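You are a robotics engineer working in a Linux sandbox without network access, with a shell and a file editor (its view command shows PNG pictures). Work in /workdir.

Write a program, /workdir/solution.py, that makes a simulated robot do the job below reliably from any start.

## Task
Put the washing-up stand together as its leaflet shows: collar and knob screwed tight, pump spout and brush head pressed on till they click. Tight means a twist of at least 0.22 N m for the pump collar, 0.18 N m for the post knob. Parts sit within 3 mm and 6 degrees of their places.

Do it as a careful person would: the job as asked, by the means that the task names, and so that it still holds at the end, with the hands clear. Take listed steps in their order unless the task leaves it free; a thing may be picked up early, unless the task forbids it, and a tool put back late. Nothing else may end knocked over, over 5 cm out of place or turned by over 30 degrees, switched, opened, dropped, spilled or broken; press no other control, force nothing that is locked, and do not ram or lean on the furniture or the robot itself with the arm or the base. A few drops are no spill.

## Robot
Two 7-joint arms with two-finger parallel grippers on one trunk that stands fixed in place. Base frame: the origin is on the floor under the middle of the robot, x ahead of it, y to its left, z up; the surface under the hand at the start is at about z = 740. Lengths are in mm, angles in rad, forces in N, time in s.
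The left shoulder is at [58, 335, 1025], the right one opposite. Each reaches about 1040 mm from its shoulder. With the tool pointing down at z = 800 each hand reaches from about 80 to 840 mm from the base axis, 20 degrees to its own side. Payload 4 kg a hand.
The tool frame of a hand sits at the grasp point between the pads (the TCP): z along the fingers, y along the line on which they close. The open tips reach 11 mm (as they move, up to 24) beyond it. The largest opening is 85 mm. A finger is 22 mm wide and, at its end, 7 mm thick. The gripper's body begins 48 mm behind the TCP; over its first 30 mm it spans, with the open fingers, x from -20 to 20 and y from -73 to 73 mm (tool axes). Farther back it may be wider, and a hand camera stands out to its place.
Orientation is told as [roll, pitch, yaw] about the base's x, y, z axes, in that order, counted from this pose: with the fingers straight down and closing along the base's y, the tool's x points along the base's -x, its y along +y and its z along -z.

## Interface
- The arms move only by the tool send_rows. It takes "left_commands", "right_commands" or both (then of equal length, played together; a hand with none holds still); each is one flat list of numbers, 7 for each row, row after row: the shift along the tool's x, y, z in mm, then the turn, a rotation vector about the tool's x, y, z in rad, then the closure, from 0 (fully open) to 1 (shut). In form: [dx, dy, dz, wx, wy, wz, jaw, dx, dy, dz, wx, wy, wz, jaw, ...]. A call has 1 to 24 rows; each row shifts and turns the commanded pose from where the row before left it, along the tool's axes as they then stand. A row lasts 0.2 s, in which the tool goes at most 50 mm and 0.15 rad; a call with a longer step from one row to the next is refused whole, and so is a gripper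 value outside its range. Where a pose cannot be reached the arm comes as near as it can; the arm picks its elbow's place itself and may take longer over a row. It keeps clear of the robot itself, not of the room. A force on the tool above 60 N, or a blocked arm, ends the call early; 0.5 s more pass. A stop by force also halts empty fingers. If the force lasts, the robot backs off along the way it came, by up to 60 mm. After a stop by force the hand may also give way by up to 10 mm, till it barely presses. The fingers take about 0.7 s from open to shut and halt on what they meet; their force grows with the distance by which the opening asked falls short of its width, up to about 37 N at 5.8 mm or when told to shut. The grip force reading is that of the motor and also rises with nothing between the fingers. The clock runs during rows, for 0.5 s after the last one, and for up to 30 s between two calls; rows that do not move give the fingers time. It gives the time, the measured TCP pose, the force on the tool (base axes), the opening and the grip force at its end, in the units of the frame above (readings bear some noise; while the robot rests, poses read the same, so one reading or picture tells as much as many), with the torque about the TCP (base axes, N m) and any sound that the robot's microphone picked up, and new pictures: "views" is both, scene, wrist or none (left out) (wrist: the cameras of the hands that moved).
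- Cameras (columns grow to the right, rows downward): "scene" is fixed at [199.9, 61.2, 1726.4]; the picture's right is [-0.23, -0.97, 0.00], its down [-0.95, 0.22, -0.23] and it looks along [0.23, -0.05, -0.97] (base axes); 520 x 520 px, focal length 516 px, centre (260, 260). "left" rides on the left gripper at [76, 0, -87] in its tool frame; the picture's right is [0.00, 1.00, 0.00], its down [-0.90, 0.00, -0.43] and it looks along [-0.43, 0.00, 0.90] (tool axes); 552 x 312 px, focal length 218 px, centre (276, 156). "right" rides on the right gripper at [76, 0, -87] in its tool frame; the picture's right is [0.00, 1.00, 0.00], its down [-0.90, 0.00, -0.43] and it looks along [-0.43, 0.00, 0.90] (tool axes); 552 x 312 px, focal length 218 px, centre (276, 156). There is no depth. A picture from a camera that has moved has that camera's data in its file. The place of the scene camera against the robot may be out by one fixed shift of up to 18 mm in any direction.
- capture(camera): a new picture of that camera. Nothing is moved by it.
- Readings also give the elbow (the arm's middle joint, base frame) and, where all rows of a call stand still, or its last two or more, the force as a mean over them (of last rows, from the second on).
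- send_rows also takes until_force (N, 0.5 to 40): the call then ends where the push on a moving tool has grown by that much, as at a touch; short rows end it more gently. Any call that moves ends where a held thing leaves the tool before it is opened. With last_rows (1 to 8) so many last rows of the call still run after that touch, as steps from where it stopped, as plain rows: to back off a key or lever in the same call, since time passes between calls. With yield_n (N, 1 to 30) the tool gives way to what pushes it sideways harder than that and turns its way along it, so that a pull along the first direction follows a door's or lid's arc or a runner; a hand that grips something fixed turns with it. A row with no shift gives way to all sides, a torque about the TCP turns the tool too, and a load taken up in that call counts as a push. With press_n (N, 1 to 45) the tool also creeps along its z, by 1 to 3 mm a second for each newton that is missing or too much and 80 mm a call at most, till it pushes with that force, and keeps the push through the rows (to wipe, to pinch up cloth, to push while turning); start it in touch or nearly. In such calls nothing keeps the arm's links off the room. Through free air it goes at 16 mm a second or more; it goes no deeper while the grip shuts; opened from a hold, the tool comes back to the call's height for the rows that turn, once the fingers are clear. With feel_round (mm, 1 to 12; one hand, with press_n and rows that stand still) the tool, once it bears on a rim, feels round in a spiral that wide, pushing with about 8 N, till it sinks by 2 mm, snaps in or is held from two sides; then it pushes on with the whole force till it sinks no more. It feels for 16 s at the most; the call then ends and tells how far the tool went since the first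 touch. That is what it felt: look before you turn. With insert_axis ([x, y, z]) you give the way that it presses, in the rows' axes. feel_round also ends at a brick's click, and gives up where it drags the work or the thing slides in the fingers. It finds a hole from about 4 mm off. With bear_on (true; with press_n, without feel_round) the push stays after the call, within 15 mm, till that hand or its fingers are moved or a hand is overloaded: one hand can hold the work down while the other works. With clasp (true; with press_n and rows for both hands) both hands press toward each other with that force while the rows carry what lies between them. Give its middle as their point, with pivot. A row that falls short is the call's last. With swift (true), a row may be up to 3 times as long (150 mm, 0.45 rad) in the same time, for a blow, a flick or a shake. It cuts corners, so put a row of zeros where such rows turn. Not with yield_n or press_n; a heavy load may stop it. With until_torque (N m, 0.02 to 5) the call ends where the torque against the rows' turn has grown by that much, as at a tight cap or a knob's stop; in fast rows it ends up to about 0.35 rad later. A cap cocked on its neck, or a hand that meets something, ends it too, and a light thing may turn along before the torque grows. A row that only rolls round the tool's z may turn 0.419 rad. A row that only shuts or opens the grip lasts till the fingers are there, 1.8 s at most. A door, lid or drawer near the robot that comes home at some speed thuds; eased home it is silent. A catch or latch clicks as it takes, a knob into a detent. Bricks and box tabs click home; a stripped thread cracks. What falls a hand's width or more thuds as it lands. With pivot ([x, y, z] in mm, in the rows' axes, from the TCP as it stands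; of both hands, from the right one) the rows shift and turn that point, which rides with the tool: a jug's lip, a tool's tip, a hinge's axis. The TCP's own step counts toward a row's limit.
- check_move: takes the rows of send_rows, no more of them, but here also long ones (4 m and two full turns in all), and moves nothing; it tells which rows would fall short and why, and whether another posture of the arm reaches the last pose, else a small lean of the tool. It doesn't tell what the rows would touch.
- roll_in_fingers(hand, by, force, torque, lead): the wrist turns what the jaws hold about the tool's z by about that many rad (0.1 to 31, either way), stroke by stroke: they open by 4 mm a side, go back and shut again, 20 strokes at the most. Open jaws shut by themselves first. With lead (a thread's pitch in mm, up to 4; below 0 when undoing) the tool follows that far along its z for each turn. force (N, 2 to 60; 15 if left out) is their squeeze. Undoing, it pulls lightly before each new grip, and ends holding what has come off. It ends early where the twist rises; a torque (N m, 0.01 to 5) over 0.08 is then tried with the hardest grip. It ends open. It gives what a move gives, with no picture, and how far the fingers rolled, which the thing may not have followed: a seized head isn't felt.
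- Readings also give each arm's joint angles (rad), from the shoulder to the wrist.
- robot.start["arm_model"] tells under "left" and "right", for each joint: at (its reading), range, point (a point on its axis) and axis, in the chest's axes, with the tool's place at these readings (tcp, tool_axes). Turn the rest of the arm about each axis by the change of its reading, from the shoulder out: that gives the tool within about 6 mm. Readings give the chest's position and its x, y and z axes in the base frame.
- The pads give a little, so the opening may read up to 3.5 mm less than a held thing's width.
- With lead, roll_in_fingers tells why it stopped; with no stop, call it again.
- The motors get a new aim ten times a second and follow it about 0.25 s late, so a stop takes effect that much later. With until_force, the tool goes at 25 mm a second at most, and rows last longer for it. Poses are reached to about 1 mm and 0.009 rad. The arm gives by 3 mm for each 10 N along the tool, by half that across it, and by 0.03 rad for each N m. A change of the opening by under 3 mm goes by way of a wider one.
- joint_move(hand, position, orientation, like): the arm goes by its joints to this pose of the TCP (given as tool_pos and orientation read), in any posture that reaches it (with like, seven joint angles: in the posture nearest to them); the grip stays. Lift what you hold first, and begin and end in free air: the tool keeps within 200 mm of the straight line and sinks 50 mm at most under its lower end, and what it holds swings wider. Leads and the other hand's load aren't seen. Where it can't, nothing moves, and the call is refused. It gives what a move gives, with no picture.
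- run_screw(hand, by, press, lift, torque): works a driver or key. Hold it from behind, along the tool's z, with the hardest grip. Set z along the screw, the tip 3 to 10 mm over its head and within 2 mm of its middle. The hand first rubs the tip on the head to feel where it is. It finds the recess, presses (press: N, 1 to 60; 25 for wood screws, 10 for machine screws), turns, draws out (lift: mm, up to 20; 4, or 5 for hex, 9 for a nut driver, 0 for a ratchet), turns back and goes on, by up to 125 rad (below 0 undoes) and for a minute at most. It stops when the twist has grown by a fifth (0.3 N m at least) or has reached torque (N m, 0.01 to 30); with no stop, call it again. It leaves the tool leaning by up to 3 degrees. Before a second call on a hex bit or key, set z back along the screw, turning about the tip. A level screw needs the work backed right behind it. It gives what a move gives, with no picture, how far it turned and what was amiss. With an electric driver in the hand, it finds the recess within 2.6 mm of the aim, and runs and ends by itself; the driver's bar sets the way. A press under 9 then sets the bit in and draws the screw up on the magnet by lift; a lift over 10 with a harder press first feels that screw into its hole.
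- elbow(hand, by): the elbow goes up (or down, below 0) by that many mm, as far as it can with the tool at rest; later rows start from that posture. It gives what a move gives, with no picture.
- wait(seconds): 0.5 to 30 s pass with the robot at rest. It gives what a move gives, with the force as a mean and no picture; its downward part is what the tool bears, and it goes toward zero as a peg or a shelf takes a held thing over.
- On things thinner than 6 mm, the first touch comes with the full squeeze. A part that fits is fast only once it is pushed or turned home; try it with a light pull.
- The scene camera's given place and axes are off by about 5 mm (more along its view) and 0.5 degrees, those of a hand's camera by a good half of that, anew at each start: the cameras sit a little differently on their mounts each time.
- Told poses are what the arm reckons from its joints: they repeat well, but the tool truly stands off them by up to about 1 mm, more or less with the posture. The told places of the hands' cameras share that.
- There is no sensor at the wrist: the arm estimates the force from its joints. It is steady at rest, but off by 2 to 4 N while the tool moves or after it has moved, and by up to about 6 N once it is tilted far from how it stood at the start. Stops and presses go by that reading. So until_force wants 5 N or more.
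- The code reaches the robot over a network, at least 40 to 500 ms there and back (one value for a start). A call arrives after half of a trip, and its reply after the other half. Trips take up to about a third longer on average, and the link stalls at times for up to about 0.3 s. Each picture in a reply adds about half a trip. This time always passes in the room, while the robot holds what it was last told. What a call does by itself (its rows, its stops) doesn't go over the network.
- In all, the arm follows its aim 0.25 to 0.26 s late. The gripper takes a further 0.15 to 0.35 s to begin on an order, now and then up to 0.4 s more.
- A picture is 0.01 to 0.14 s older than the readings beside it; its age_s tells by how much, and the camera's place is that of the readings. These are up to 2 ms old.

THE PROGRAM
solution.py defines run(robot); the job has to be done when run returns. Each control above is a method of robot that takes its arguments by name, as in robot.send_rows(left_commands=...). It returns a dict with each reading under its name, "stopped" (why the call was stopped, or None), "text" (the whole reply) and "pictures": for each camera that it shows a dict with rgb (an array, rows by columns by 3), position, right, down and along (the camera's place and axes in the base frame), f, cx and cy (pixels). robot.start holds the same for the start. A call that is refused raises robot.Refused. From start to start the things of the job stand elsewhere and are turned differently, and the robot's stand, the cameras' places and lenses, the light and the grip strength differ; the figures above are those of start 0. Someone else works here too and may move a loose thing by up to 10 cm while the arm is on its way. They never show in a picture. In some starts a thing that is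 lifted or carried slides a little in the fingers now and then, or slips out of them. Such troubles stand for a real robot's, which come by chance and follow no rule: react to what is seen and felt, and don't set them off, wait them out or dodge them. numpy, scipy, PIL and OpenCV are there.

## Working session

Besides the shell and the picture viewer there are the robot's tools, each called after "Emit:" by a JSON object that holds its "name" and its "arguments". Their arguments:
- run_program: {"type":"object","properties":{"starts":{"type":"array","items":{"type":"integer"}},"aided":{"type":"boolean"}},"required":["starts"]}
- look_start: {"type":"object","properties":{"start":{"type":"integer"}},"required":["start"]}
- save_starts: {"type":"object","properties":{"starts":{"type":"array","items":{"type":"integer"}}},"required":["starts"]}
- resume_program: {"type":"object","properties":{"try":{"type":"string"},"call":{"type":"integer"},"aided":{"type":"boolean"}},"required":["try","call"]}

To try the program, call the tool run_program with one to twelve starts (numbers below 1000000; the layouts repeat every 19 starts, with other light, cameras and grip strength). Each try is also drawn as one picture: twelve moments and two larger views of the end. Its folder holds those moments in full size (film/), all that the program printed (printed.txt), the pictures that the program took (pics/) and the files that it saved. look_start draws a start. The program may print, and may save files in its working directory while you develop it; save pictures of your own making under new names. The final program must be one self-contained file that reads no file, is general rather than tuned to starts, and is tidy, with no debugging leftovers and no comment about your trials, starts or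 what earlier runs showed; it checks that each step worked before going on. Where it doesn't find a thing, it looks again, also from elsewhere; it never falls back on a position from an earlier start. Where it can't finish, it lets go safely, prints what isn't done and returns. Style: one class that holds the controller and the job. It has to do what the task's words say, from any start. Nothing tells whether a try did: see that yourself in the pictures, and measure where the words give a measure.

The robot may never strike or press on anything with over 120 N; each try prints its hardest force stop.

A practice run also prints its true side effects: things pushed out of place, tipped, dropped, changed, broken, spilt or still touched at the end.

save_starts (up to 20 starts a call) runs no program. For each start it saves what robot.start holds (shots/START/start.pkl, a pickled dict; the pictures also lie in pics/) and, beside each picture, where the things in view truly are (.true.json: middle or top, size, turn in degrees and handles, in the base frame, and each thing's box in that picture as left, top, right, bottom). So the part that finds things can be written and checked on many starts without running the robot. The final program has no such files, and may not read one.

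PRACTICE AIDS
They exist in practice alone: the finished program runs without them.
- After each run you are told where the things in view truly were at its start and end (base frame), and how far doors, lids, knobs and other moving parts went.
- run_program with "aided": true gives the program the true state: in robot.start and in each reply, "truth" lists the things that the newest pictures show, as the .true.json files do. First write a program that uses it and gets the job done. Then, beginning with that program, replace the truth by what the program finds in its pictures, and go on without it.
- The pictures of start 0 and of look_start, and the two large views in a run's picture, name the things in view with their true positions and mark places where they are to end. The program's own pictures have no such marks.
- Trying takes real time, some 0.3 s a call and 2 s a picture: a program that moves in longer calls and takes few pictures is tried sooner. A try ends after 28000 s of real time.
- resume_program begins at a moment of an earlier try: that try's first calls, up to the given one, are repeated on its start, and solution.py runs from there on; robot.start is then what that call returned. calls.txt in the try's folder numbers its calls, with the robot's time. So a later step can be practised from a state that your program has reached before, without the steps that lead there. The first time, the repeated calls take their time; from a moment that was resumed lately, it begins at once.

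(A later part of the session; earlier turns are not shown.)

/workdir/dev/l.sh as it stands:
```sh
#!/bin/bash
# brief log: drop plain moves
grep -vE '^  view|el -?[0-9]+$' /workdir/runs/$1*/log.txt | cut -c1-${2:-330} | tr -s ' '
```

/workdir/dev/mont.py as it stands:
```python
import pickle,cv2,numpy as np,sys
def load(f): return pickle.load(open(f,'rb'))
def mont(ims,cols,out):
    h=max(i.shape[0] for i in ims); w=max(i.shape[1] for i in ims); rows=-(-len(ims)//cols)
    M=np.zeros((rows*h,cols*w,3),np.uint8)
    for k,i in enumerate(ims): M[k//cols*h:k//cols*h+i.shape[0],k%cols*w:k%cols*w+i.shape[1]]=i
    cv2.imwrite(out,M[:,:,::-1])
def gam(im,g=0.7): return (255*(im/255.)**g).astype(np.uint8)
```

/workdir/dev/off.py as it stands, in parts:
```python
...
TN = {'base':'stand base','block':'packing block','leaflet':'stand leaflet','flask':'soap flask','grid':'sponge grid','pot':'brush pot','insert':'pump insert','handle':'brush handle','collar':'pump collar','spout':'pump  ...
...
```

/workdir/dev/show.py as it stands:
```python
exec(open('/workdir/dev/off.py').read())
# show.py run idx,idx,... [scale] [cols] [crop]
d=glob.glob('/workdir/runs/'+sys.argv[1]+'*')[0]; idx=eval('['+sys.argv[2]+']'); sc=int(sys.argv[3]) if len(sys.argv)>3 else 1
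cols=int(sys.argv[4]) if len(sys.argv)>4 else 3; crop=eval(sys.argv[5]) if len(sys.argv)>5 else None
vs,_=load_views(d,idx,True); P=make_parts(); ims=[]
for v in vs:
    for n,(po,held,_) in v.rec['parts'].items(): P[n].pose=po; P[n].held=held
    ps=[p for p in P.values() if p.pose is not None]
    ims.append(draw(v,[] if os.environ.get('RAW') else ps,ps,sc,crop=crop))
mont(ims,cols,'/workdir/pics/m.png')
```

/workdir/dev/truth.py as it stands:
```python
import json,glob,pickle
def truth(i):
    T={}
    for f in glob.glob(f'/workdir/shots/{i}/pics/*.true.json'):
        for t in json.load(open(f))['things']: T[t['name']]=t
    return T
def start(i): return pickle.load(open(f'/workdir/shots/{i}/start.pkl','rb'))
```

```bash
cd /workdir && ls runs | tail -8 && dev/l.sh 018_start20 200 | grep -v '^search' | head -150
```

```text
014_start19
015_start19
016_start19
017_start19
018_start20
018_start23
018_start25
018_start28
 #4 13s elbow l by=100 | 429.6 209.9 1044.8 | -0.2 0.1 -89.9 F 1 1 1 Tz 0.27 g 85.2 el 257 left hand out of reach, approached as far as the arm can: row 1
 #15 34s elbow l by=100 | 589.4 340.6 1045.2 | 0.0 0.2 -180.0 F 0 1 1 Tz 0.13 g 85.2 el 300 left hand out of reach, approached as far as the arm can: row 1
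 #30 63s elbow r by=100 | 429.9 -130.1 1045.1 | 0.2 0.0 -90.4 F 1 0 1 Tz 0.07 g 85.2 el -293 right hand out of reach, approached as far as the arm can: row 1
 #52 128s elbow r by=100 | 460.9 41.9 829.6 | 0.2 0.2 -102.5 F -1 -2 -2 Tz 0.04 g 85.2 el -156 right hand out of reach, approached as far as the arm can: row 1
 #56 135s elbow r by=100 | 471.4 100.2 830.1 | -0.1 0.2 -36.0 F 1 -1 -1 Tz 0.02 g 85.2 el -100 right hand out of reach, approached as far as the arm can: row 1
calib right [-0.03 -0.25 0.57] [-0.02 0.03 -0.06]
 #69 164s elbow l by=100 | 462.0 41.6 830.6 | 0.2 0.2 178.2 F 1 2 0 Tz -0.03 g 85.2 el 142 left hand out of reach, approached as far as the arm can: row 1
 #73 170s elbow l by=100 | 470.3 100.5 830.3 | 0.0 0.2 -112.4 F 1 1 1 Tz 0.02 g 85.2 el 180 left hand out of reach, approached as far as the arm can: row 1
calib left [ 0.64 -0.46 0.48] [-0.06 0.05 0.05]
plan flask ('left', 1.9, 'tilt', 0)
measure flask True [22, 23] moved [-2.09 0.35 -0.03] belief [0.83, 0.76] at [622.41 311.69 786.97] yaw 96.1 lean 0.0 | true [622.0, 311.0, 787.0] 6.0 0
measure flask True [24] moved [-0.29 0.18 0. ] belief [0.71] at [622.11 311.87 786.97] yaw 96.2 lean 0.0 | true [622.0, 311.0, 787.0] 6.0 0
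grip flask [25, 26] 0.71 slid [ 0.6 0.19 -1.36] 0.0 0.82 used [ 0.6 0.19 -1.36] 0.0 0.82
measure base True [25, 26] moved [ 0.13 -0.08 0.1 ] belief [0.86, 0.91] at [466.09 71.79 753.1 ] yaw 80.7 lean 0.0 | true [466.0, 72.0, 753.0] 81.0 0
press flask [8. 3.] {} left [-0.29 -0.09 1.02] F [-1.3, 1.6, 6.7]
sink True
measure base True [27, 28] moved [ 0.26 -0.17 0.11] belief [0.87, 0.9] at [466.35 71.63 753.22] yaw 80.7 lean 0.0 | true [466.0, 72.0, 753.0] 81.0 0
measure flask True [27, 28] moved [ 0.21 -0.06 -1.54] belief [0.88, 0.77] at [463.98 -13.76 798.69] yaw 80.1 lean 0.1 | true [463.0, -14.0, 799.0] -10.0 0
in_place flask True [ 0.31 0.53 -0.53] 0.1
== checkpoint flask call 105 t 216.9
plan grid ('right', 5.5, 'tilt', 0)
measure grid True [29, 30] moved [-0.34 0.31 0.09] belief [0.9, 0.96] at [329.24 110.63 748.09] yaw 9.4 lean 0.0 | true [329.0, 111.0, 748.0] 9.0 0
measure grid True [31] moved [ 0.25 0.07 -0. ] belief [0.95] at [329.48 110.7 748.09] yaw 9.6 lean 0.0 | true [329.0, 111.0, 748.0] 10.0 0
 #121 250s elbow r by=100 | 529.3 60.3 817.5 | -0.1 -0.1 -99.7 F 2 -2 -2 Tz 0.12 g 48.0 el -151 right hand out of reach, approached as far as the arm can: row 1
grip grid [32, 33] 0.89 slid [ 0.02 0.03 -0.04] 0.7 0.89 used [-0.12 0.02 -0. ] 0.0 0.90
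measure base True [32, 33] moved [-0.23 -0.48 -0.06] belief [0.89, 0.82] at [466.11 71.14 753.16] yaw 80.6 lean 0.0 | true [466.0, 72.0, 753.0] 81.0 0
press grid [8. 2.1] {} left [-0.01 0.6 -0.07] F [-2.2, -1.4, 7.0]
sink True
measure base True [34, 35] moved [ 0.07 -0.01 -0.35] belief [0.87, 0.89] at [466.18 71.13 752.81] yaw 80.7 lean 0.0 | true [466.0, 72.0, 753.0] 81.0 0
measure grid True [34, 35] moved [ 0.25 -0.08 0.25] belief [0.91, 0.91] at [489.88 67.71 768.34] yaw 80.8 lean 1.1 | true [489.0, 68.0, 768.0] 81.0 0
in_place grid True [ 0.52 -0.08 0.52] 1.1
== checkpoint grid call 138 t 269.7
plan pot ('right', 4.9, 'tilt', 0)
measure pot True [36, 37] moved [-0.03 0.39 -0.36] belief [0.71, 0.71] at [ 423.09 -137.06 760.64] yaw -5.5 lean 0.0 | true [423.0, -137.0, 761.0] 129.0 0
measure pot True [38] moved [-0.05 -0.6 -0. ] belief [0.66] at [ 423.05 -137.65 760.64] yaw -5.5 lean 0.0 | true [423.0, -137.0, 761.0] 129.0 0
grip pot [39, 40] 0.68 slid [-0.35 0.07 0.83] 0.5 0.74 used [0.02 0.02 0. ] 0.0 0.68
measure base True [39, 40] moved [-0.02 0.01 0.07] belief [0.95, 0.93] at [466.16 71.14 752.89] yaw 80.8 lean 0.0 | true [466.0, 72.0, 753.0] 81.0 0
press pot [8. 3.] {} left [ 0.8 0.26 -0.05] F [-0.7, -4.1, 6.8]
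sink True
measure base True [41, 42] moved [0.11 0.06 0.07] belief [0.9, 0.93] at [466.27 71.2 752.96] yaw 80.8 lean 0.0 | true [466.0, 72.0, 753.0] 81.0 0
measure pot True [41, 42] moved [-0.72 0.86 -0.2 ] belief [0.71, 0.64] at [494.04 153.76 772.64] yaw 5.9 lean 1.0 | true [494.0, 154.0, 773.0] 141.0 0
in_place pot True [ 1.03 0.21 -0.31] 1.0
== checkpoint pot call 168 t 314.6
plan insert ('right', 7.3, 'tilt', 10)
measure insert True [43, 44] moved [-0.48 -0.48 0.04] belief [0.74, 0.75] at [ 546.28 -124.52 798.04] yaw 77.2 lean 0.1 | true [546.0, -123.0, 798.0] -102.0 0
measure insert True [45] moved [0.38 0.82 0. ] belief [0.6] at [ 546.24 -124.54 798.04] yaw 77.1 lean 0.9 | true [546.0, -123.0, 798.0] -102.0 0
grip insert [46, 47] 0.74 slid [-0.9 -0. 1.53] -0.1 0.73 used [-0.35 -0.32 0.06] -0.2 0.74
measure flask True [46, 47] moved [-0.22 -0.4 0.05] belief [0.84, 0.74] at [463.76 -14.59 798.48] yaw 80.3 lean 0.1 | true [463.0, -14.0, 799.0] -10.0 0
press insert [8. 3.] {} left [-0.07 -0.03 0.19] F [-2.1, -0.1, 7.8]
sink True
measure flask True [48, 49] moved [0.02 0.18 0.13] belief [0.9, 0.73] at [463.79 -14.41 798.6 ] yaw 80.2 lean 0.1 | true [463.0, -14.0, 799.0] -10.0 0
measure insert True [48, 49] moved [0.27 0.98 1.47] belief [0.8, 0.75] at [464.55 -14.11 823.13] yaw 36.0 lean 0.7 | true [464.0, -14.0, 822.0] -143.0 0
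in_place insert True [ 0.6 -0.04 1.53] 0.7
== checkpoint insert call 199 t 361.1
plan handle ('right', 1.8, 'tilt', 0)
measure handle True [50, 51] moved [ 0.25 0.07 -0.04] belief [0.59, 0.72] at [ 316.63 -299.95 800.46] yaw 12.9 lean 0.0 | true [316.0, -300.0, 801.0] 153.0 0
measure handle True [52] moved [-0.2 0.05 -0. ] belief [0.71] at [ 316.43 -299.89 800.46] yaw 12.9 lean 0.0 | true [316.0, -300.0, 801.0] 153.0 0
grip handle [53, 54] 0.69 slid [ 0.82 0.28 -3.34] -1.1 0.75 used [-0.12 0.2 0. ] -0.1 0.71
measure pot True [53, 54] moved [ 0.11 -0.49 0.01] belief [0.74, 0.64] at [494.14 153.28 772.65] yaw 5.9 lean 1.0 | true [494.0, 154.0, 773.0] 141.0 0
press handle [8. 3.] {} left [1.24 1.44 1.71] F [-0.5, -3.5, 7.5]
sink True
measure pot True [55, 56] moved [-0.56 0.25 -0.01] belief [0.72, 0.74] at [493.59 153.52 772.65] yaw 5.9 lean 1.0 | true [494.0, 154.0, 773.0] 140.0 0
measure handle True [55, 56] moved [-0.42 -0.96 -3.15] belief [0.65, 0.62] at [494.69 154.07 817.71] yaw 50.8 lean 0.2 | true [494.0, 155.0, 820.0] -169.0 0
in_place handle True [ 0.47 -1.25 -1.44] 0.2
== checkpoint handle call 230 t 409.4
plan collar ('right', 5.8, 'tilt', 0)
measure collar True [57, 58] moved [-0.16 -0.43 0.06] belief [0.85, 0.77] at [308.26 330.21 748.06] yaw -2.7 lean 0.0 | true [307.0, 330.0, 748.0] 41.0 0
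measure collar True [59] moved [ 0.03 -0.4 -0. ] belief [0.83] at [308.3 329.81 748.06] yaw -2.7 lean 0.0 | true [308.0, 330.0, 748.0] 41.0 0
 #244 434s elbow r by=100 | 484.3 -83.0 923.6 | 0.1 0.0 -99.5 F 0 1 -1 Tz 0.1 g 38.8 el -242 right hand out of reach, approached as far as the arm can: row 1
grip collar [60, 61] 0.80 slid [-0.98 -0.02 1.02] 0.4 0.93 used [-0.42 -0. 0. ] 0.0 0.88
measure flask True [60, 61] moved [0.33 0.28 0.2 ] belief [0.81, 0.74] at [464.12 -14.13 798.8 ] yaw 80.7 lean 0.1 | true [463.0, -14.0, 799.0] -10.0 0
press collar [8. 3.] {} left [ 0.42 -0.41 7.46] F [-1.8, -3.8, 8.3]
sink True
@ {'name': 'pump collar', 'centre': [464.0, -14.0, 851.0], 'size': [39.0, 39.0, 16.0], 'yaw': 65.0, 'tilt': 0, 'foot_top_z': [843.0, 859.0]} {'name': 'soap flask', 'centre': [464.0, -14.0, 799.0], 'si
 #256 455s roll_in_fingers r by=2.4 force=20 lead=3 torque=0.35 | 464.5 -13.3 864.1 | 0.2 0.2 123.2 F 0 -1 -1 Tz 0.14 g 57.5 el -125 fingers rolled: 2.409 strokes: 2
 #259 471s roll_in_fingers r by=2.4 force=20 lead=3 torque=0.35 | 464.2 -13.8 863.2 | 0.1 0.1 150.0 F 0 -1 0 Tz 0.13 g 58.0 el -150 fingers rolled: 2.409 strokes: 2
 #261 485s roll_in_fingers r by=2.4 force=20 lead=3 torque=0.35 | 464.4 -14.9 862.2 | -0.2 0.0 149.8 F 0 1 0 Tz 0.08 g 58.0 el -153 fingers rolled: 2.409 strokes: 2
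 #263 500s roll_in_fingers r by=2.4 force=20 lead=3 torque=0.35 | 464.5 -15.2 861.8 | 0.1 -0.2 150.3 F 1 -2 -1 Tz 0.09 g 58.0 el -153 fingers rolled: 2.409 strokes: 2
 #265 514s roll_in_fingers r by=2.4 force=20 lead=3 torque=0.35 | 465.0 -14.9 860.1 | -0.2 0.1 149.7 F 1 -1 0 Tz 0.08 g 57.5 el -153 fingers rolled: 2.409 strokes: 2
 #267 528s roll_in_fingers r by=2.4 force=20 lead=3 torque=0.35 | 463.9 -14.5 860.2 | 0.1 -0.1 150.3 F -1 -2 0 Tz -0.03 g 57.5 el -153 fingers rolled: 2.409 strokes: 2
 #269 541s roll_in_fingers r by=2.4 force=20 lead=3 torque=0.35 | 464.7 -14.7 859.0 | -0.1 -0.1 149.6 F 0 -1 -1 Tz 0.08 g 57.5 el -153 fingers rolled: 2.409 strokes: 2
 #271 564s roll_in_fingers r by=2.4 force=20 lead=3 torque=0.35 | 465.1 -13.9 860.4 | 0.3 -0.4 -152.7 F 0 -1 0 Tz 0.07 g 56.8 el -185 fingers rolled: 1.833 strokes: 3 stopped: the twist at the wrist 
@ ([463.0, -14.0, 844.0], 54.0) ([463.0, -14.0, 799.0], -8.0) ([466.0, 72.0, 753.0], 81.0)
 #273 577s roll_in_fingers r by=0.4 force=20 lead=3 torque=0.35 | 465.1 -14.3 860.4 | 0.2 -0.2 -166.8 F -2 -2 -1 Tz 0.05 g 57.5 el -178 fingers rolled: 0.157 strokes: 2 stopped: the twist at the wris
@ ([464.0, -14.0, 844.0], 54.0) ([464.0, -14.0, 799.0], -8.0) ([466.0, 72.0, 753.0], 81.0)
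 #275 583s roll_in_fingers r by=0.4 force=20 lead=3 torque=0.5 | 464.9 -14.6 860.4 | 0.2 0.0 170.7 F 0 -2 0 Tz -0.06 g 58.0 el -166 fingers rolled: 0.401 strokes: 1
@ ([464.0, -14.0, 844.0], 51.0) ([464.0, -14.0, 799.0], -11.0) ([466.0, 72.0, 753.0], 81.0)
 #277 590s roll_in_fingers r by=0.4 force=20 lead=3 torque=0.7 | 465.1 -13.8 859.6 | 0.2 0.0 147.6 F 1 0 0 Tz 0.06 g 57.5 el -152 fingers rolled: 0.401 strokes: 1
@ ([464.0, -14.0, 844.0], 51.0) ([464.0, -14.0, 799.0], -11.0) ([466.0, 72.0, 753.0], 81.0)
measure flask True [63, 64] moved [-0.29 -0.4 0.09] belief [0.96, 0.87] at [463.83 -14.52 798.89] yaw 79.4 lean 0.1 | true [464.0, -14.0, 799.0] -11.0 0
measure collar True [63, 64] moved [-0.22 -0.46 -0.08] belief [0.81, 0.83] at [463.65 -14.4 843.72] yaw 80.8 lean 2.1 | true [464.0, -14.0, 844.0] 51.0 0
in_place collar True [-0.06 -0.07 -0.16] 2.1
== checkpoint collar call 285 t 597.6
plan spout ('left', 5.3, 'tilt', 0)
measure spout True [65, 66] moved [-1.99 -0.15 0.11] belief [0.61, 0.63] at [435.19 350.03 752.11] yaw -87.7 lean 0.0 | true [435.0, 349.0, 752.0] -89.0 0
measure spout True [67] moved [-0.26 0.41 -0. ] belief [0.73] at [434.92 350.47 752.11] yaw -87.8 lean 0.0 | true [435.0, 350.0, 752.0] -88.0 0
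 #302 633s elbow l by=100 | 533.6 7.4 928.3 | -0.7 -0.4 -9.0 F 0 1 1 Tz 0.02 g 24.0 el 207 left hand out of reach, approached as far as the arm can: row 1
grip spout [68, 69] 0.72 slid [ 0.18 -0.01 -0.35] 1.6 0.81 used [-0.16 -0.04 -0. ] 0.0 0.73
measure insert True [68, 69] moved [ 1.1 -0.21 0.01] belief [0.56, 0.67] at [465.06 -14.25 823.15] yaw 36.0 lean 0.2 | true [463.0, -14.0, 822.0] -147.0 0
press spout [8. 1.9] {} left [0.15 0.01 8.96] F [-2.5, 2.3, 7.3]
sink True
@ {'name': 'pump spout', 'centre': [476.0, -17.0, 882.0], 'size': [24.0, 48.0, 24.0], 'yaw': 80.0, 'tilt': 0, 'foot_top_z': [870.0, 894.0]} {'name': 'pump insert', 'centre': [463.0, -14.0, 822.0], 'si
 #313 647s l 10r press_n=18 | 464.5 -13.9 890.6 | -0.2 -0.7 -8.8 F -3 6 18 Tz 0.11 g 24.0 el 192 heard: snap
press spout [18 2] {} left [-0.16 0.41 -0.94] F [-2.7, 6.1, 17.7]
press spout [26 2] {} left [ 2.66 -0.16 -15.13] F [-1.6, 6.5, 23.0]
press spout [34 2] {} left [ 2.86 -0.36 -15.33] F [-4.6, 9.1, 34.6]
press spout [42 2] {} left [ 2.91 -0.47 -15.43] F [-5.3, 10.3, 42.7]
 #318 658s l 1r | 467.3 -14.9 877.2 | -0.2 -1.0 -8.5 F 1 2 1 Tz 0.12 g 38.5 el 190 heard: pop
measure insert False [71, 72] moved [0. 0. 0.] belief [0.01, 0.01] at [465.06 -14.25 823.15] yaw 36.0 lean 0.2 | true [463.0, -15.0, 822.0] -146.0 0
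measure spout True [71, 72] moved [-3.04 -1.06 3.71] belief [0.45, 0.39] at [477.91 -15.88 864.25] yaw 86.3 lean 6.5 | true [475.0, -17.0, 877.0] 81.0 0
in_place spout False [ -1.47 -0.09 -11.72] 6.5
== checkpoint spout call 325 t 666.1
plan head ('left', 2.4, 'tilt', 0)
 #329 677s elbow l by=100 | 340.7 -226.5 821.3 | 0.3 0.1 142.7 F 1 0 0 Tz 0.11 g 66.5 el 15 left hand out of reach, approached as far as the arm can: row 1
measure head True [73, 74] moved [-1.2 -0.07 0.08] belief [0.61, 0.81] at [ 409.38 -240.38 758.08] yaw -7.4 lean 0.0 | true [409.0, -241.0, 758.0] 46.0 0
measure head True [75] moved [-0.31 0.25 0. ] belief [0.79] at [ 409.07 -240.13 758.08] yaw -7.4 lean 0.0 | true [409.0, -241.0, 758.0] 46.0 0
grip head [76, 77] 0.76 slid [-0.04 -0.06 -0.28] -0.4 0.77 used [-0.08 -0.04 -0. ] -0.0 0.76
measure handle True [76, 77] moved [-0.13 0.09 0.01] belief [0.66, 0.69] at [494.2 154.92 817.72] yaw 50.8 lean 1.0 | true [494.0, 155.0, 820.0] -169.0 0
press head [8. 1.7] {} left [ 0.68 -0.49 5.97] F [-0.1, 0.5, 6.6]
sink True
@ {'name': 'brush head', 'centre': [495.0, 155.0, 893.0], 'size': [43.0, 43.0, 36.0], 'yaw': 59.0, 'tilt': 0, 'foot_top_z': [875.0, 911.0]} {'name': 'brush handle', 'centre': [494.0, 154.0, 820.0], 's
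 #351 708s l 10r press_n=18 | 496.3 154.3 893.9 | -0.1 0.1 155.6 F -1 0 17 Tz 0.11 g 41.5 el 218 heard: snap
press head [18 2] {} left [ 1.74 -1.3 0.07] F [-1.1, -0.2, 16.9]
press head [26 2] {} left [ 3.4 -1.77 -11.14] F [1.5, 0.9, 22.7]
press head [34 2] {} left [ 4.22 -2.3 -17.04] F [-0.2, 1.8, 34.2]
press head [42 2] {} left [ 5.43 -2.95 -18.84] F [-2.2, 2.7, 42.6]
measure handle True [79, 80] moved [-0.27 -0.18 0. ] belief [0.0, 0.62] at [493.93 154.75 817.72] yaw 50.8 lean 1.0 | true [494.0, 154.0, 820.0] -175.0 0
measure head True [79, 80] moved [-1.96 1.86 -3.1 ] belief [0.45, 0.47] at [497.26 154.58 865.53] yaw 5.5 lean 3.8 | true [494.0, 154.0, 888.0] 52.0 0
in_place head False [ 0.05 -2.61 -21.64] 3.8
== checkpoint head call 363 t 727.5
plan post ('right', 1.7, 'tilt', 0)
measure post True [81, 82] moved [ 0.88 -0.23 0.04] belief [0.75, 0.85] at [ 535.71 -178.8 867.04] yaw 79.0 lean 0.4 | true [535.0, -178.0, 867.0] -102.0 0
measure post True [83] moved [-0.2 0.24 -0. ] belief [0.86] at [ 535.6 -179.04 867.04] yaw 78.3 lean 0.3 | true [535.0, -179.0, 867.0] -101.0 0
grip post [84, 85] 0.86 slid [-1.03 -0.08 0.01] -0.3 0.89 used [-1.04 0.38 0. ] -0.4 0.90
measure base True [84, 85] moved [-0.15 -0.37 0.04] belief [0.93, 0.91] at [466.12 70.83 753. ] yaw 80.7 lean 0.0 | true [466.0, 71.0, 753.0] 81.0 0
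press post [8. 3.] {} left [0.24 0.47 0.04] F [-0.9, -2.1, 7.8]
sink True
measure base True [86, 87] moved [ 0.18 0.38 -0.05] belief [0.92, 0.95] at [466.3 71.22 752.95] yaw 80.7 lean 0.0 | true [466.0, 71.0, 753.0] 81.0 0
measure post True [86, 87] moved [ 0.36 0.64 -0.19] belief [0.84, 0.87] at [430.96 77.16 842.85] yaw 172.0 lean 0.2 | true [430.0, 77.0, 843.0] -9.0 0
in_place post True [ 0.49 -0.35 -0.1 ] 0.2
== checkpoint post call 394 t 779.4
plan bar ('left', 3.9, 'tilt', 0)
measure bar True [88, 89] moved [0.29 0.48 0.02] belief [0.83, 0.94] at [320.34 -84.01 753.02] yaw 106.5 lean 0.0 | true [320.0, -84.0, 753.0] 106.0 0
measure bar True [90] moved [-0.44 -0.06 0. ] belief [0.91] at [319.9 -84.06 753.02] yaw 106.7 lean 0.0 | true [319.0, -84.0, 753.0] 107.0 0
grip bar [91, 92] 0.94 slid [ 0.21 0.01 -0.18] 0.3 0.94 used [ 0.03 0.02 -0. ] 0.0 0.94
measure post True [91, 92] moved [-1.01 0.49 0.01] belief [0.74, 0.0] at [430.26 77.84 842.86] yaw 171.2 lean 0.1 | true [430.0, 77.0, 843.0] -9.0 0
press bar [8. 3.] {} left [-0.2 -0.85 0.66] F [0.8, 0.2, 1.0]
sink True
measure post True [93, 94] moved [-0.01 0.19 0.01] belief [0.64, 0.72] at [430.25 78.04 842.87] yaw 172.5 lean 0.1 | true [430.0, 77.0, 843.0] -9.0 0
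measure bar True [93, 94] moved [ 0.5 0.71 -0.64] belief [0.75, 0.9] at [430.44 77.67 929.38] yaw 81.0 lean 0.8 | true [430.0, 77.0, 929.0] 81.0 0
```

```bash
cd /workdir && cat dev/off.py dev/dimf.py; nproc; ls pics | head -50
```

```text
import sys,glob,pickle,os,time
sys.path.insert(0,'/workdir/dev')
open('/tmp/_all.py','w').write(''.join(open(f).read() for f in sorted(glob.glob('/workdir/src/*.py')))); exec(compile(open('/tmp/_all.py').read(),'/tmp/_all.py','exec'))
from mont import load,mont,gam
from truth import truth
np.set_printoptions(precision=2, suppress=True, linewidth=220)
TN = {'base':'stand base','block':'packing block','leaflet':'stand leaflet','flask':'soap flask','grid':'sponge grid','pot':'brush pot','insert':'pump insert','handle':'brush handle','collar':'pump collar','spout':'pump spout','head':'brush head','post':'square post','bar':'cloth bar','knob':'post knob'}
SURVEYS={int(d.split('start')[1]):d for d in glob.glob('/workdir/runs/01[012]_start*')}
def load_views(d,idx=None,own_mount=False):
    hands={}; vs=[]
    fs=sorted(glob.glob(d+'/v*.pkl')) if idx is None else [f'{d}/v{i:03d}.pkl' for i in idx]
    for f in fs:
        r=load(f)
        h=Record(name=r['hand'],mount=r['mount'].copy()) if own_mount else hands.setdefault(r['hand'],Record(name=r['hand'],mount=r['mount'].copy()))
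        v=make_view(r['pic'],h,r['tool'],r['gap']); v.rec=r; vs.append(v)
    return vs,hands
def true_pose(name,T,P):
    t=T[TN[name]]; c=np.array(t.get('middle') or t.get('centre'),float); yaw=np.radians(t.get('turn',t.get('turned',t.get('yaw',0))))
    lo,hi=bounds(P[name].shape); R=about_z(yaw)
    if name=='spout': c=c+12*np.array([-np.sin(yaw),np.cos(yaw),0])
    return pose(c-R@[0,0,hi[2]/2],R)
def draw(v,things,others=(),s=2,g=0.8,crop=None):
    im=cv2.resize(gam(v.rgb,g),None,fx=s,fy=s,interpolation=cv2.INTER_CUBIC)
    for t in things:
        if t.pose is None: continue
        fr=place_in(t,v); eye=carry(inverse(fr),camera_of(v)[:3,3])
        m,_,_=visible_edges(t.shape,eye,2.5*max(np.linalg.norm(eye),60)/v.focal)
        if not len(m): continue
        w=carry(fr,m); w=w[in_sight(v,w,[o for o in others if o.name!=t.name])]
        for p in project(v,w)[0]: cv2.circle(im,tuple(int(x) for x in np.round(((p+.5)*s-.5)*16)),12,(255,0,0),-1,cv2.LINE_AA,4)
    if crop is not None: im=im[crop[1]*s:crop[3]*s,crop[0]*s:crop[2]*s]
    return im
exec(open('/workdir/dev/off.py').read())
from scipy.optimize import least_squares
def dimfit(name,groups,mk,x0,zfree=0.3):
    """groups: list of view lists, each with its own pose"""
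    P=make_parts(); x=np.array(x0,float); G=[]
    for vs in groups:
        Q=make_parts()
        for n,(po,held,_) in vs[-1].rec['parts'].items(): Q[n].pose=po; Q[n].held=held
        G.append((vs,Q[name],[q for q in Q.values() if q.pose is not None and q.name!=name]))
    def cost(x):
        c=0;w=0
        for vs,t0,o in G:
            t=copy(t0); t.shape=mk(*x); t.slack=np.array([5,5,0,0,0,.1*bool(t.symmetry)])
            if not t.held and abs(t.pose[2,3]-TABLE)<2: t.pose=pose([*t.pose[:2,3],TABLE],t.pose[:3,:3])
            fit([t],vs,o,(3,2))
            for v in vs:
                m=match_edges(t,v,o,2)
                if m: c+=np.sum(m.weight*m.clear*(1-np.exp(-.5*(m.miss/.7)**2))); w+=np.sum(m.weight*m.clear)
        return c/w
    best=cost(x); print(name,'start',round(best,3))
    for st in (.8,.4,.2):
        for rep in range(2):
            for i in range(len(x)):
                for sg in (1,-1):
                    y=x.copy(); y[i]+=sg*st; c=cost(y)
                    if c<best-1e-3: x,best=y,c; break
    print(name,x,round(best,3)); return x
2
m.png
```

```bash
cd /workdir && ls runs/018_start20 | grep -v '^v[0-9]' ; cat runs/018_start20/printed.txt | head -20; dev/l.sh 018_start20 260 | grep -v '^search' | sed -n '151,200p'
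```

```text
calls.txt
cp_bar.pkl
cp_collar.pkl
cp_flask.pkl
cp_grid.pkl
cp_handle.pkl
cp_head.pkl
cp_insert.pkl
cp_knob.pkl
cp_post.pkl
cp_pot.pkl
cp_spout.pkl
film
film.png
log.txt
pics
printed.txt
solution.py
in_place bar True [-0.28 -0.35 0.01] 0.8
== checkpoint bar call 426 t 832.0
plan knob ('left', 3.6, 'tilt', 0)
measure knob True [95, 96] moved [1.74 0.81 0.14] belief [0.63, 0.74] at [ 238.86 -174.96 749.64] yaw 4.1 lean 0.0 | true [238.0, -175.0, 749.0] -158.0 0
measure knob True [97] moved [-0.34 0.51 -0. ] belief [0.79] at [ 238.53 -174.45 749.64] yaw 4.1 lean 0.0 | true [238.0, -175.0, 750.0] -158.0 0
grip knob [98, 99] 0.78 slid [-1.16 0.03 2.82] 2.2 0.82 used [-0.11 -0.04 0. ] 0.0 0.78
measure bar True [98, 99] moved [-0.37 -0.3 -0.01] belief [0.76, 0.89] at [430.06 77.37 929.37] yaw 80.9 lean 0.8 | true [430.0, 77.0, 929.0] 81.0 0
press knob [8. 1.8] {} left [ 0.23 -0.84 5.57] F [0.4, 3.3, 9.4]
sink True
@ {'name': 'post knob', 'centre': [430.0, 75.0, 943.0], 'size': [27.0, 27.0, 19.0], 'yaw': -172.0, 'tilt': 1, 'foot_top_z': [934.0, 953.0]} {'name': 'cloth bar', 'centre': [430.0, 75.0, 929.0], 'size': [150.0, 22.0, 26.0], 'yaw': 81.0, 'tilt': 1, 'foot_top_z':
 #451 875s roll_in_fingers l by=2.4 force=20 lead=2 torque=0.32 | 430.2 77.8 957.0 | 0.2 -0.4 -56.5 F -1 1 1 Tz -0.05 g 40.5 el 339 fingers rolled: 2.409 strokes: 2
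 #454 894s roll_in_fingers l by=2.4 force=20 lead=2 torque=0.32 | 429.2 77.8 956.9 | 0.1 -0.2 75.7 F -1 2 -1 Tz 0.09 g 40.5 el 284 fingers rolled: 2.409 strokes: 2
 #456 908s roll_in_fingers l by=2.4 force=20 lead=2 torque=0.32 | 429.6 78.1 956.1 | -0.2 -0.2 76.3 F 1 1 1 Tz 0.08 g 40.8 el 285 fingers rolled: 2.409 strokes: 2
 #458 922s roll_in_fingers l by=2.4 force=20 lead=2 torque=0.32 | 430.2 77.8 955.7 | 0.1 0.1 76.2 F 1 2 1 Tz -0.11 g 39.5 el 286 fingers rolled: 2.409 strokes: 2
 #460 936s roll_in_fingers l by=2.4 force=20 lead=2 torque=0.32 | 429.0 78.5 954.8 | -0.2 0.0 75.8 F -1 0 2 Tz 0.21 g 40.8 el 287 fingers rolled: 2.409 strokes: 2
 #462 950s roll_in_fingers l by=2.4 force=20 lead=2 torque=0.32 | 430.2 77.8 954.5 | 0.0 0.1 76.3 F -1 3 0 Tz 0.07 g 40.8 el 287 fingers rolled: 2.409 strokes: 2
 #464 964s roll_in_fingers l by=2.4 force=20 lead=2 torque=0.32 | 430.3 78.2 953.8 | -0.2 -0.1 76.0 F 1 0 2 Tz 0.08 g 40.8 el 287 fingers rolled: 2.409 strokes: 2
 #466 979s roll_in_fingers l by=2.4 force=20 lead=2 torque=0.32 | 431.3 78.0 953.4 | 0.1 -0.1 75.7 F 1 0 1 Tz 0.18 g 40.8 el 287 fingers rolled: 2.409 strokes: 2
 #468 993s roll_in_fingers l by=2.4 force=20 lead=2 torque=0.32 | 430.9 78.2 953.5 | 0.2 0.4 76.0 F -1 1 0 Tz 0.14 g 40.5 el 289 fingers rolled: 2.409 strokes: 2
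 #470 1007s roll_in_fingers l by=2.4 force=20 lead=2 torque=0.32 | 430.1 77.7 953.7 | -0.2 -0.1 76.5 F 1 1 0 Tz 0.01 g 40.8 el 287 fingers rolled: 2.409 strokes: 2
 #472 1021s roll_in_fingers l by=2.4 force=20 lead=2 torque=0.32 | 429.7 78.7 953.4 | 0.1 -0.2 76.0 F -1 1 -1 Tz 0.12 g 40.5 el 287 fingers rolled: 2.409 strokes: 2
 #474 1035s roll_in_fingers l by=2.4 force=20 lead=2 torque=0.32 | 430.8 77.9 953.7 | 0.2 0.0 76.0 F 2 3 1 Tz 0.24 g 40.8 el 288 fingers rolled: 2.409 strokes: 2
 #476 1049s roll_in_fingers l by=2.4 force=20 lead=2 torque=0.32 | 430.4 78.1 953.2 | -0.1 0.2 75.9 F 2 0 1 Tz -0.07 g 40.8 el 289 fingers rolled: 2.409 strokes: 2
 #478 1064s roll_in_fingers l by=2.4 force=20 lead=2 torque=0.32 | 429.8 77.6 953.9 | -0.2 -0.1 76.0 F -2 1 0 Tz 0.01 g 40.8 el 288 fingers rolled: 2.409 strokes: 2
 #480 1078s roll_in_fingers l by=2.4 force=20 lead=2 torque=0.32 | 430.4 78.1 953.0 | -0.1 0.1 76.1 F 1 2 1 Tz 0.19 g 40.8 el 289 fingers rolled: 2.409 strokes: 2
 #482 1100s roll_in_fingers l by=2.4 force=20 lead=2 torque=0.32 | 431.5 78.2 955.1 | 0.1 -0.2 141.0 F 0 1 -1 Tz 0.05 g 39.5 el 261 fingers rolled: 1.833 strokes: 3 stopped: the twist at the wrist rose to the torque asked for
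@ ([430.0, 77.0, 937.0], 161.0) ([430.0, 77.0, 929.0], 79.0) ([466.0, 71.0, 753.0], 81.0)
 #484 1114s roll_in_fingers l by=0.4 force=20 lead=2 torque=0.35 | 431.1 78.5 955.2 | 0.0 -0.2 115.4 F 1 2 0 Tz -0.06 g 40.5 el 271 fingers rolled: 0.401 strokes: 2
@ ([430.0, 77.0, 937.0], 160.0) ([430.0, 77.0, 929.0], 78.0) ([466.0, 71.0, 753.0], 81.0)
 #486 1120s roll_in_fingers l by=0.4 force=20 lead=2 torque=0.5 | 431.6 78.5 955.3 | 0.0 -0.2 92.5 F 1 2 0 Tz 0.03 g 40.0 el 281 fingers rolled: 0.401 strokes: 1
@ ([430.0, 77.0, 937.0], 160.0) ([430.0, 77.0, 929.0], 79.0) ([466.0, 71.0, 753.0], 81.0)
 #488 1127s roll_in_fingers l by=0.4 force=20 lead=2 torque=0.7 | 431.3 78.5 955.2 | 0.0 0.0 69.6 F -1 2 1 Tz 0.18 g 40.8 el 291 fingers rolled: 0.401 strokes: 1
@ ([430.0, 77.0, 937.0], 160.0) ([430.0, 77.0, 929.0], 78.0) ([466.0, 71.0, 753.0], 81.0)
 #490 1132s roll_in_fingers l by=0.4 force=20 lead=2 torque=1.0 | 431.8 78.3 954.1 | 0.2 0.0 46.7 F 1 1 1 Tz 0.3 g 40.8 el 301 fingers rolled: 0.401 strokes: 1
@ ([430.0, 77.0, 937.0], 159.0) ([430.0, 77.0, 929.0], 78.0) ([466.0, 71.0, 753.0], 81.0)
 #492 1138s roll_in_fingers l by=0.4 force=20 lead=2 torque=1.5 | 431.9 78.2 954.2 | 0.2 0.1 23.7 F 1 1 2 Tz 0.03 g 40.5 el 312 fingers rolled: 0.401 strokes: 1
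@ ([430.0, 77.0, 937.0], 158.0) ([430.0, 78.0, 929.0], 78.0) ([466.0, 71.0, 753.0], 81.0)
 #496 1144s elbow l by=100 | 477.8 133.8 993.5 | 0.2 0.1 23.7 F -2 1 0 Tz 0.22 g 40.5 el 286 left hand out of reach, approached as far as the arm can: row 1
measure bar True [101, 102] moved [ 0.3 0.98 -0.19] belief [0.82, 0.89] at [430.37 78.35 929.18] yaw 77.8 lean 0.8 | true [430.0, 78.0, 929.0] 78.0 0
measure knob True [101, 102] moved [-0.42 0.26 3.87] belief [0.6, 0.65] at [429.43 77.71 941.74] yaw 80.7 lean 1.5 | true [430.0, 77.0, 937.0] 158.0 0
in_place knob False [-0.83 0.59 4.06] 1.5
== checkpoint knob call 501 t 1148.0
```

```bash
cd /workdir && dev/l.sh 018_start23 200 | grep -E 'insert|block|FIND' | head -40; echo; dev/l.sh 018_start25 200 | grep -vE '^search|elbow' | head -40
```

```text
search block True 0.91 at [ 522.58 -162.48 775. ] yaw 80.2 lean 0.0 | true [522.0, -163.0, 775.0] -100.0 0
search insert True 0.79 at [ 527.13 -135.02 798. ] yaw 81.7 lean 0.0 | true [527.0, -135.0, 798.0] -100.0 0
plan insert ('left', 7.7, 'tilt', 10)
measure insert True [43, 44] moved [ 1.33 -0.16 -0.04] belief [0.45, 0.43] at [ 525.51 -128.39 797.96] yaw 81.1 lean 0.3 | true [527.0, -135.0, 798.0] -100.0 0
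measure insert False [45] moved [0. 0. 0.] belief [0.28] at [ 525.51 -128.39 797.96] yaw 81.1 lean 0.3 | true [525.0, -135.0, 798.0] -99.0 2
plan insert ('left', 7.7, 'tilt', 10)
measure insert True [46, 47] moved [ 1.19 -0.09 -0.01] belief [0.48, 0.55] at [ 526.51 -128.5 797.95] yaw 81.1 lean 0.4 | true [525.0, -135.0, 798.0] -100.0 2
measure insert False [48] moved [0. 0. 0.] belief [0.32] at [ 526.51 -128.5 797.95] yaw 81.1 lean 0.4 | true [525.0, -134.0, 798.0] -100.0 3
plan insert ('left', 7.7, 'tilt', 10)
measure insert True [49, 50] moved [ 0.68 -0.07 -0.02] belief [0.44, 0.53] at [ 526.76 -128.68 797.93] yaw 81.1 lean 0.9 | true [525.0, -134.0, 798.0] -100.0 3
measure insert False [51] moved [0. 0. 0.] belief [0.37] at [ 526.76 -128.68 797.93] yaw 81.1 lean 0.9 | true [525.0, -135.0, 798.0] -99.0 2
plan insert ('left', 7.7, 'tilt', 10)
measure insert True [52, 53] moved [ 0.29 -0.45 -0.04] belief [0.46, 0.54] at [ 526.96 -128.89 797.89] yaw 81.1 lean 0.9 | true [525.0, -135.0, 798.0] -100.0 3
measure insert False [54] moved [0. 0. 0.] belief [0.37] at [ 526.96 -128.89 797.89] yaw 81.1 lean 0.9 | true [525.0, -135.0, 798.0] -99.0 2
plan insert ('left', 7.7, 'tilt', 10)
measure insert True [55, 56] moved [ 0.97 -1.3 -0.04] belief [0.59, 0.48] at [ 528.3 -128.97 797.85] yaw 81.1 lean 1.3 | true [524.0, -135.0, 798.0] -99.0 3
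measure insert False [57] moved [0. 0. 0.] belief [0.27] at [ 528.3 -128.97 797.85] yaw 81.1 lean 1.3 | true [525.0, -135.0, 798.0] -99.0 1
plan insert ('left', 7.3, 'tilt', 10)
measure insert True [58, 59] moved [ 0.63 1.1 -0.05] belief [0.45, 0.52] at [ 528.39 -127.97 797.79] yaw 81.1 lean 1.5 | true [524.0, -134.0, 798.0] -99.0 0
measure insert True [60] moved [0.34 1.57 0. ] belief [0.52] at [ 528. -126.97 797.78] yaw 81.1 lean 1.9 | true [527.0, -133.0, 798.0] -99.0 6
grip insert [61, 62] 0.47 slid [-6.94 -0.13 -2.97] -3.8 0.47 used [ 0.6 -0.05 0.15] 0.5 0.49
press insert [8. 3.] {} left [0.24 1.18 2.15] F [0.4, 1.5, 3.4]
press insert [8. 1.2] {} left [1.78 0.57 1.55] F [0.8, 2.1, 7.4]
measure insert True [63, 64] moved [-3.13 -1.86 -0.45] belief [0.82, 0.79] at [521.4 119.53 822.59] yaw 119.9 lean 1.7 | true [522.0, 120.0, 822.0] -62.0 0
in_place insert False [ 2.38 -2.25 1.51] 1.7
== checkpoint insert call 269 t 450.5
measure insert True [83, 84] moved [ 0.28 0.24 -0.07] belief [0.79, 0.68] at [521.91 119.53 822.51] yaw 120.0 lean 1.8 | true [523.0, 120.0, 822.0] -64.0 0
@ {'name': 'pump spout', 'centre': [511.0, 120.0, 876.0], 'size': [24.0, 48.0, 24.0], 'yaw': -90.0, 'tilt': 0, 'foot_top_z': [864.0, 888.0]} {'name': 'pump insert', 'centre': [523.0, 120.0, 822.0], 's
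measure insert False [86, 87] moved [0. 0. 0.] belief [0.03, 0.03] at [521.91 119.53 822.51] yaw 120.0 lean 1.8 | true [523.0, 120.0, 822.0] -63.0 0
FIND AGAIN spout at [513.27 119.59 861.61] yaw -89.8 lean 0.9 | true [511.0, 120.0, 876.0] -89.0 0
FIND AGAIN spout at [ 417.78 -157.78 752. ] yaw 174.2 lean 0.0 | true [511.0, 120.0, 876.0] -89.0 0
 log('FIND AGAIN', thing.name, s.vs(thing)); return super().find_again(thing, hand)

calib right [ 0.07 -0.01 0.53] [-0.11 -0.01 0.08]
calib left [ 0.4 -0.41 -0.04] [-0.03 0.02 0.08]
plan flask ('left', 1.9, 'tilt', 0)
measure flask True [22, 23] moved [-0.17 -2.14 -0.05] belief [0.86, 0.82] at [553.07 338.65 786.95] yaw 87.6 lean 0.0 | true [553.0, 339.0, 787.0] 87.0 0
measure flask True [24] moved [-0.79 0.12 0. ] belief [0.81] at [552.27 338.77 786.95] yaw 91.0 lean 0.0 | true [553.0, 339.0, 787.0] 87.0 0
grip flask [25, 26] 0.75 slid [ 1. -0.02 0.25] 0.7 0.76 used [ 0.06 -0.04 0. ] 0.0 0.75
measure base True [25, 26] moved [0.23 0.07 0.14] belief [0.9, 0.93] at [431.24 43.33 753.14] yaw -91.8 lean 0.0 | true [431.0, 43.0, 753.0] -92.0 0
press flask [8. 3.] {} left [-0.9 -0.34 12.01] F [-2.2, 0.8, 5.8]
 #96 220s l 5r press_n=8 feel_round=3 | 419.5 128.9 823.2 | 0.2 1.7 175.0 F 2 -1 -3 Tz 0.16 g 52.1 el 216 the left tool went since the first touch: [-2.0, 0.4, 0.6] stopped in row 5 (left hand): it 
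press flask [8 1] {'feel_round': 3} left [-1.28 -0.34 12.62] F [2.4, -1.3, -3.1]
sink False
@ {'name': 'soap flask', 'centre': [420.0, 129.0, 812.0], 'size': [52.0, 52.0, 94.0], 'yaw': 85.0, 'tilt': 2, 'foot_top_z': [764.0, 860.0]} {'name': 'stand base', 'centre': [431.0, 43.0, 753.0], 'size
grip flask [28, 29] 0.76 slid [0.61 0.01 0.24] 0.6 0.77 used [-0.01 0. 0. ] 0.0 0.76
measure base True [28, 29] moved [ 0.15 -0.07 -0.03] belief [0.89, 0.93] at [431.39 43.26 753.11] yaw -91.8 lean 0.0 | true [431.0, 43.0, 753.0] -92.0 0
press flask [8. 3.] {} left [-0.91 0.32 11.84] F [-2.3, -0.3, 7.4]
 #109 251s l 5r press_n=8 feel_round=3 | 420.9 133.6 812.4 | 4.4 0.7 177.6 F 1 0 -1 Tz 0.06 g 52.1 el 237 the left tool went since the first touch: [-0.8, 5.2, -9.9] stopped in row 5 (left hand): it
press flask [8 1] {'feel_round': 3} left [-1.28 0.27 2.02] F [1.0, -0.5, -1.3]
press flask [8. 1.2] {} left [-1.17 0.31 1.6 ] F [-0.5, 0.4, 5.4]
measure base True [30, 31] moved [-0.17 0.88 -0.19] belief [0.93, 0.95] at [431.21 44.14 752.92] yaw -91.9 lean 0.0 | true [431.0, 44.0, 753.0] -92.0 0
measure flask True [30, 31] moved [1.47 0.05 3.8 ] belief [0.47, 0.45] at [422.03 131.92 804.53] yaw 87.7 lean 3.7 | true [422.0, 129.0, 799.0] 88.0 0
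in_place flask False [0.55 0.43 5.71] 3.7
== checkpoint flask call 119 t 264.7
plan grid ('left', 5.9, 'tilt', 0)
measure grid True [32, 33] moved [ 0.22 -1.47 0.13] belief [0.9, 0.97] at [394.29 341.7 748.13] yaw 151.1 lean 0.0 | true [395.0, 342.0, 748.0] 151.0 0
measure grid True [34] moved [ 0.09 -0.27 -0. ] belief [0.95] at [394.38 341.43 748.13] yaw 151.0 lean 0.0 | true [395.0, 341.0, 748.0] 151.0 0
grip grid [35, 36] 0.91 slid [-0.27 -0.02 0.49] -0.4 0.95 used [ 0.19 -0.03 -0. ] -0.0 0.95
measure base True [35, 36] moved [ 0. -0.35 -0.12] belief [0.92, 0.9] at [431.21 43.79 752.8 ] yaw -92.0 lean 0.0 | true [431.0, 44.0, 753.0] -92.0 0
press grid [8. 2.2] {} left [ 0.31 -0.21 -0.07] F [-1.5, 1.2, 9.2]
sink True
measure base True [37, 38] moved [-0.08 -0.05 -0.02] belief [0.89, 0.93] at [431.14 43.75 752.78] yaw -91.9 lean 0.0 | true [431.0, 44.0, 753.0] -92.0 0
measure grid True [37, 38] moved [0.1 0.02 0.35] belief [0.9, 0.97] at [407.51 44.51 768.08] yaw 87.9 lean 0.3 | true [407.0, 45.0, 768.0] 88.0 0
in_place grid True [-0.01 0.39 0.3 ] 0.3
== checkpoint grid call 149 t 310.0
plan pot ('left', 4.8, 'tilt', 0)
measure pot True [39, 40] moved [-0.1 -0.4 -0.33] belief [0.68, 0.68] at [ 341.75 -202.45 760.67] yaw 0.2 lean 0.0 | true [342.0, -203.0, 761.0] -71.0 0
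measure pot True [41] moved [-0.14 -0.69 0. ] belief [0.67] at [ 341.61 -203.13 760.67] yaw 0.2 lean 0.0 | true [342.0, -203.0, 761.0] -71.0 0
grip pot [42, 43] 0.62 slid [-1.03 -0.15 0.98] 0.6 0.72 used [-1.03 -0.15 0.98] 0.6 0.72
measure base True [42, 43] moved [-0.14 0.08 -0.23] belief [0.94, 0.91] at [431. 43.83 752.56] yaw -91.9 lean 0.0 | true [431.0, 44.0, 753.0] -92.0 0
press pot [8. 3.] {} left [-0.61 0.45 -0.75] F [-1.0, 3.5, 6.5]
sink True
```

```bash
cd /workdir && cat > /tmp/t.py <<'E'
exec(open('/workdir/dev/off.py').read())
prev={}
for i in range(10,45):
    r=load(f'runs/018_start23/v{i:03d}.pkl')
    for n in ('insert','block','post','knob','collar','spout'):
        p=r['parts'][n][0]
        if p is not None and (n not in prev or np.abs(prev[n]-p).max()>0.01):
            print(i,n,p[:3,3], r['T'][TN[n]]['centre']); prev[n]=p
E
python3 /tmp/t.py; grep -E '^search' runs/018_start23/log.txt | cut -c1-140 | tr -s ' '; python3 dev/show.py 018_start23 43,44 2 2
```

```text
14 insert [ 524.32 -127.99  744.  ] [527.0, -135.0, 798.0]
14 block [ 522.79 -162.33  740.  ] [522.0, -163.0, 775.0]
14 post [ 517.94 -190.19  770.  ] [517.0, -191.0, 867.0]
14 knob [ 413.3  -172.89  740.  ] [414.0, -173.0, 749.0]
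14 collar [646.48  91.54 740.  ] [645.0, 90.0, 748.0]
14 spout [610.99 264.9  740.  ] [620.0, 270.0, 752.0]
search base True 0.67 at [535.56 35.16 753. ] yaw -90.2 lean 0.0 | true [535.0, 35.0, 753.0] -90.0 0
search base True 0.91 at [535.27 35.45 753. ] yaw -90.0 lean 0.0 | true [535.0, 35.0, 753.0] -90.0 0
search block True 0.91 at [ 522.58 -162.48 775. ] yaw 80.2 lean 0.0 | true [522.0, -163.0, 775.0] -100.0 0
search leaflet True 0.84 at [812.28 72.59 872.54] yaw -74.2 lean 63.0 | true [836.0, 79.0, 873.0] -75.0 0
search post True 0.9 at [ 517.86 -190.13 867. ] yaw 80.2 lean 0.0 | true [517.0, -191.0, 867.0] -100.0 0
search flask True 0.85 at [491.15 292.41 787. ] yaw 68.7 lean 0.0 | true [491.0, 292.0, 787.0] -112.0 0
search handle True 0.89 at [ 490.06 -292.67 800.5 ] yaw 5.2 lean 0.0 | true [489.0, -293.0, 801.0] -71.0 0
search pot True 0.75 at [ 405.63 -277.48 761. ] yaw 1.2 lean 0.0 | true [405.0, -278.0, 761.0] 44.0 0
search head True 0.86 at [416.03 104.17 758. ] yaw 7.2 lean 0.0 | true [416.0, 104.0, 758.0] -24.0 0
search grid True 0.92 at [361.49 258.96 748. ] yaw 91.9 lean 0.0 | true [361.0, 259.0, 748.0] 92.0 0
search bar True 0.92 at [379.8 -37.4 753. ] yaw 46.3 lean 0.0 | true [380.0, -38.0, 753.0] 46.0 0
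search spout True 0.78 at [621.07 270.59 752. ] yaw 126.9 lean 0.0 | true [620.0, 270.0, 752.0] 127.0 0
search knob True 0.86 at [ 413.36 -173.43 749.5 ] yaw 4.6 lean 0.0 | true [414.0, -173.0, 749.0] -75.0 0
search insert True 0.79 at [ 527.13 -135.02 798. ] yaw 81.7 lean 0.0 | true [527.0, -135.0, 798.0] -100.0 0
search collar True 0.88 at [645.89 90.76 748. ] yaw 2.2 lean 0.0 | true [645.0, 90.0, 748.0] -32.0 0
search spout True 0.53 at [ 417.78 -157.78 752. ] yaw 174.2 lean 0.0 | true [511.0, 120.0, 876.0] -89.0 0
search spout False
search spout False
search spout False
```

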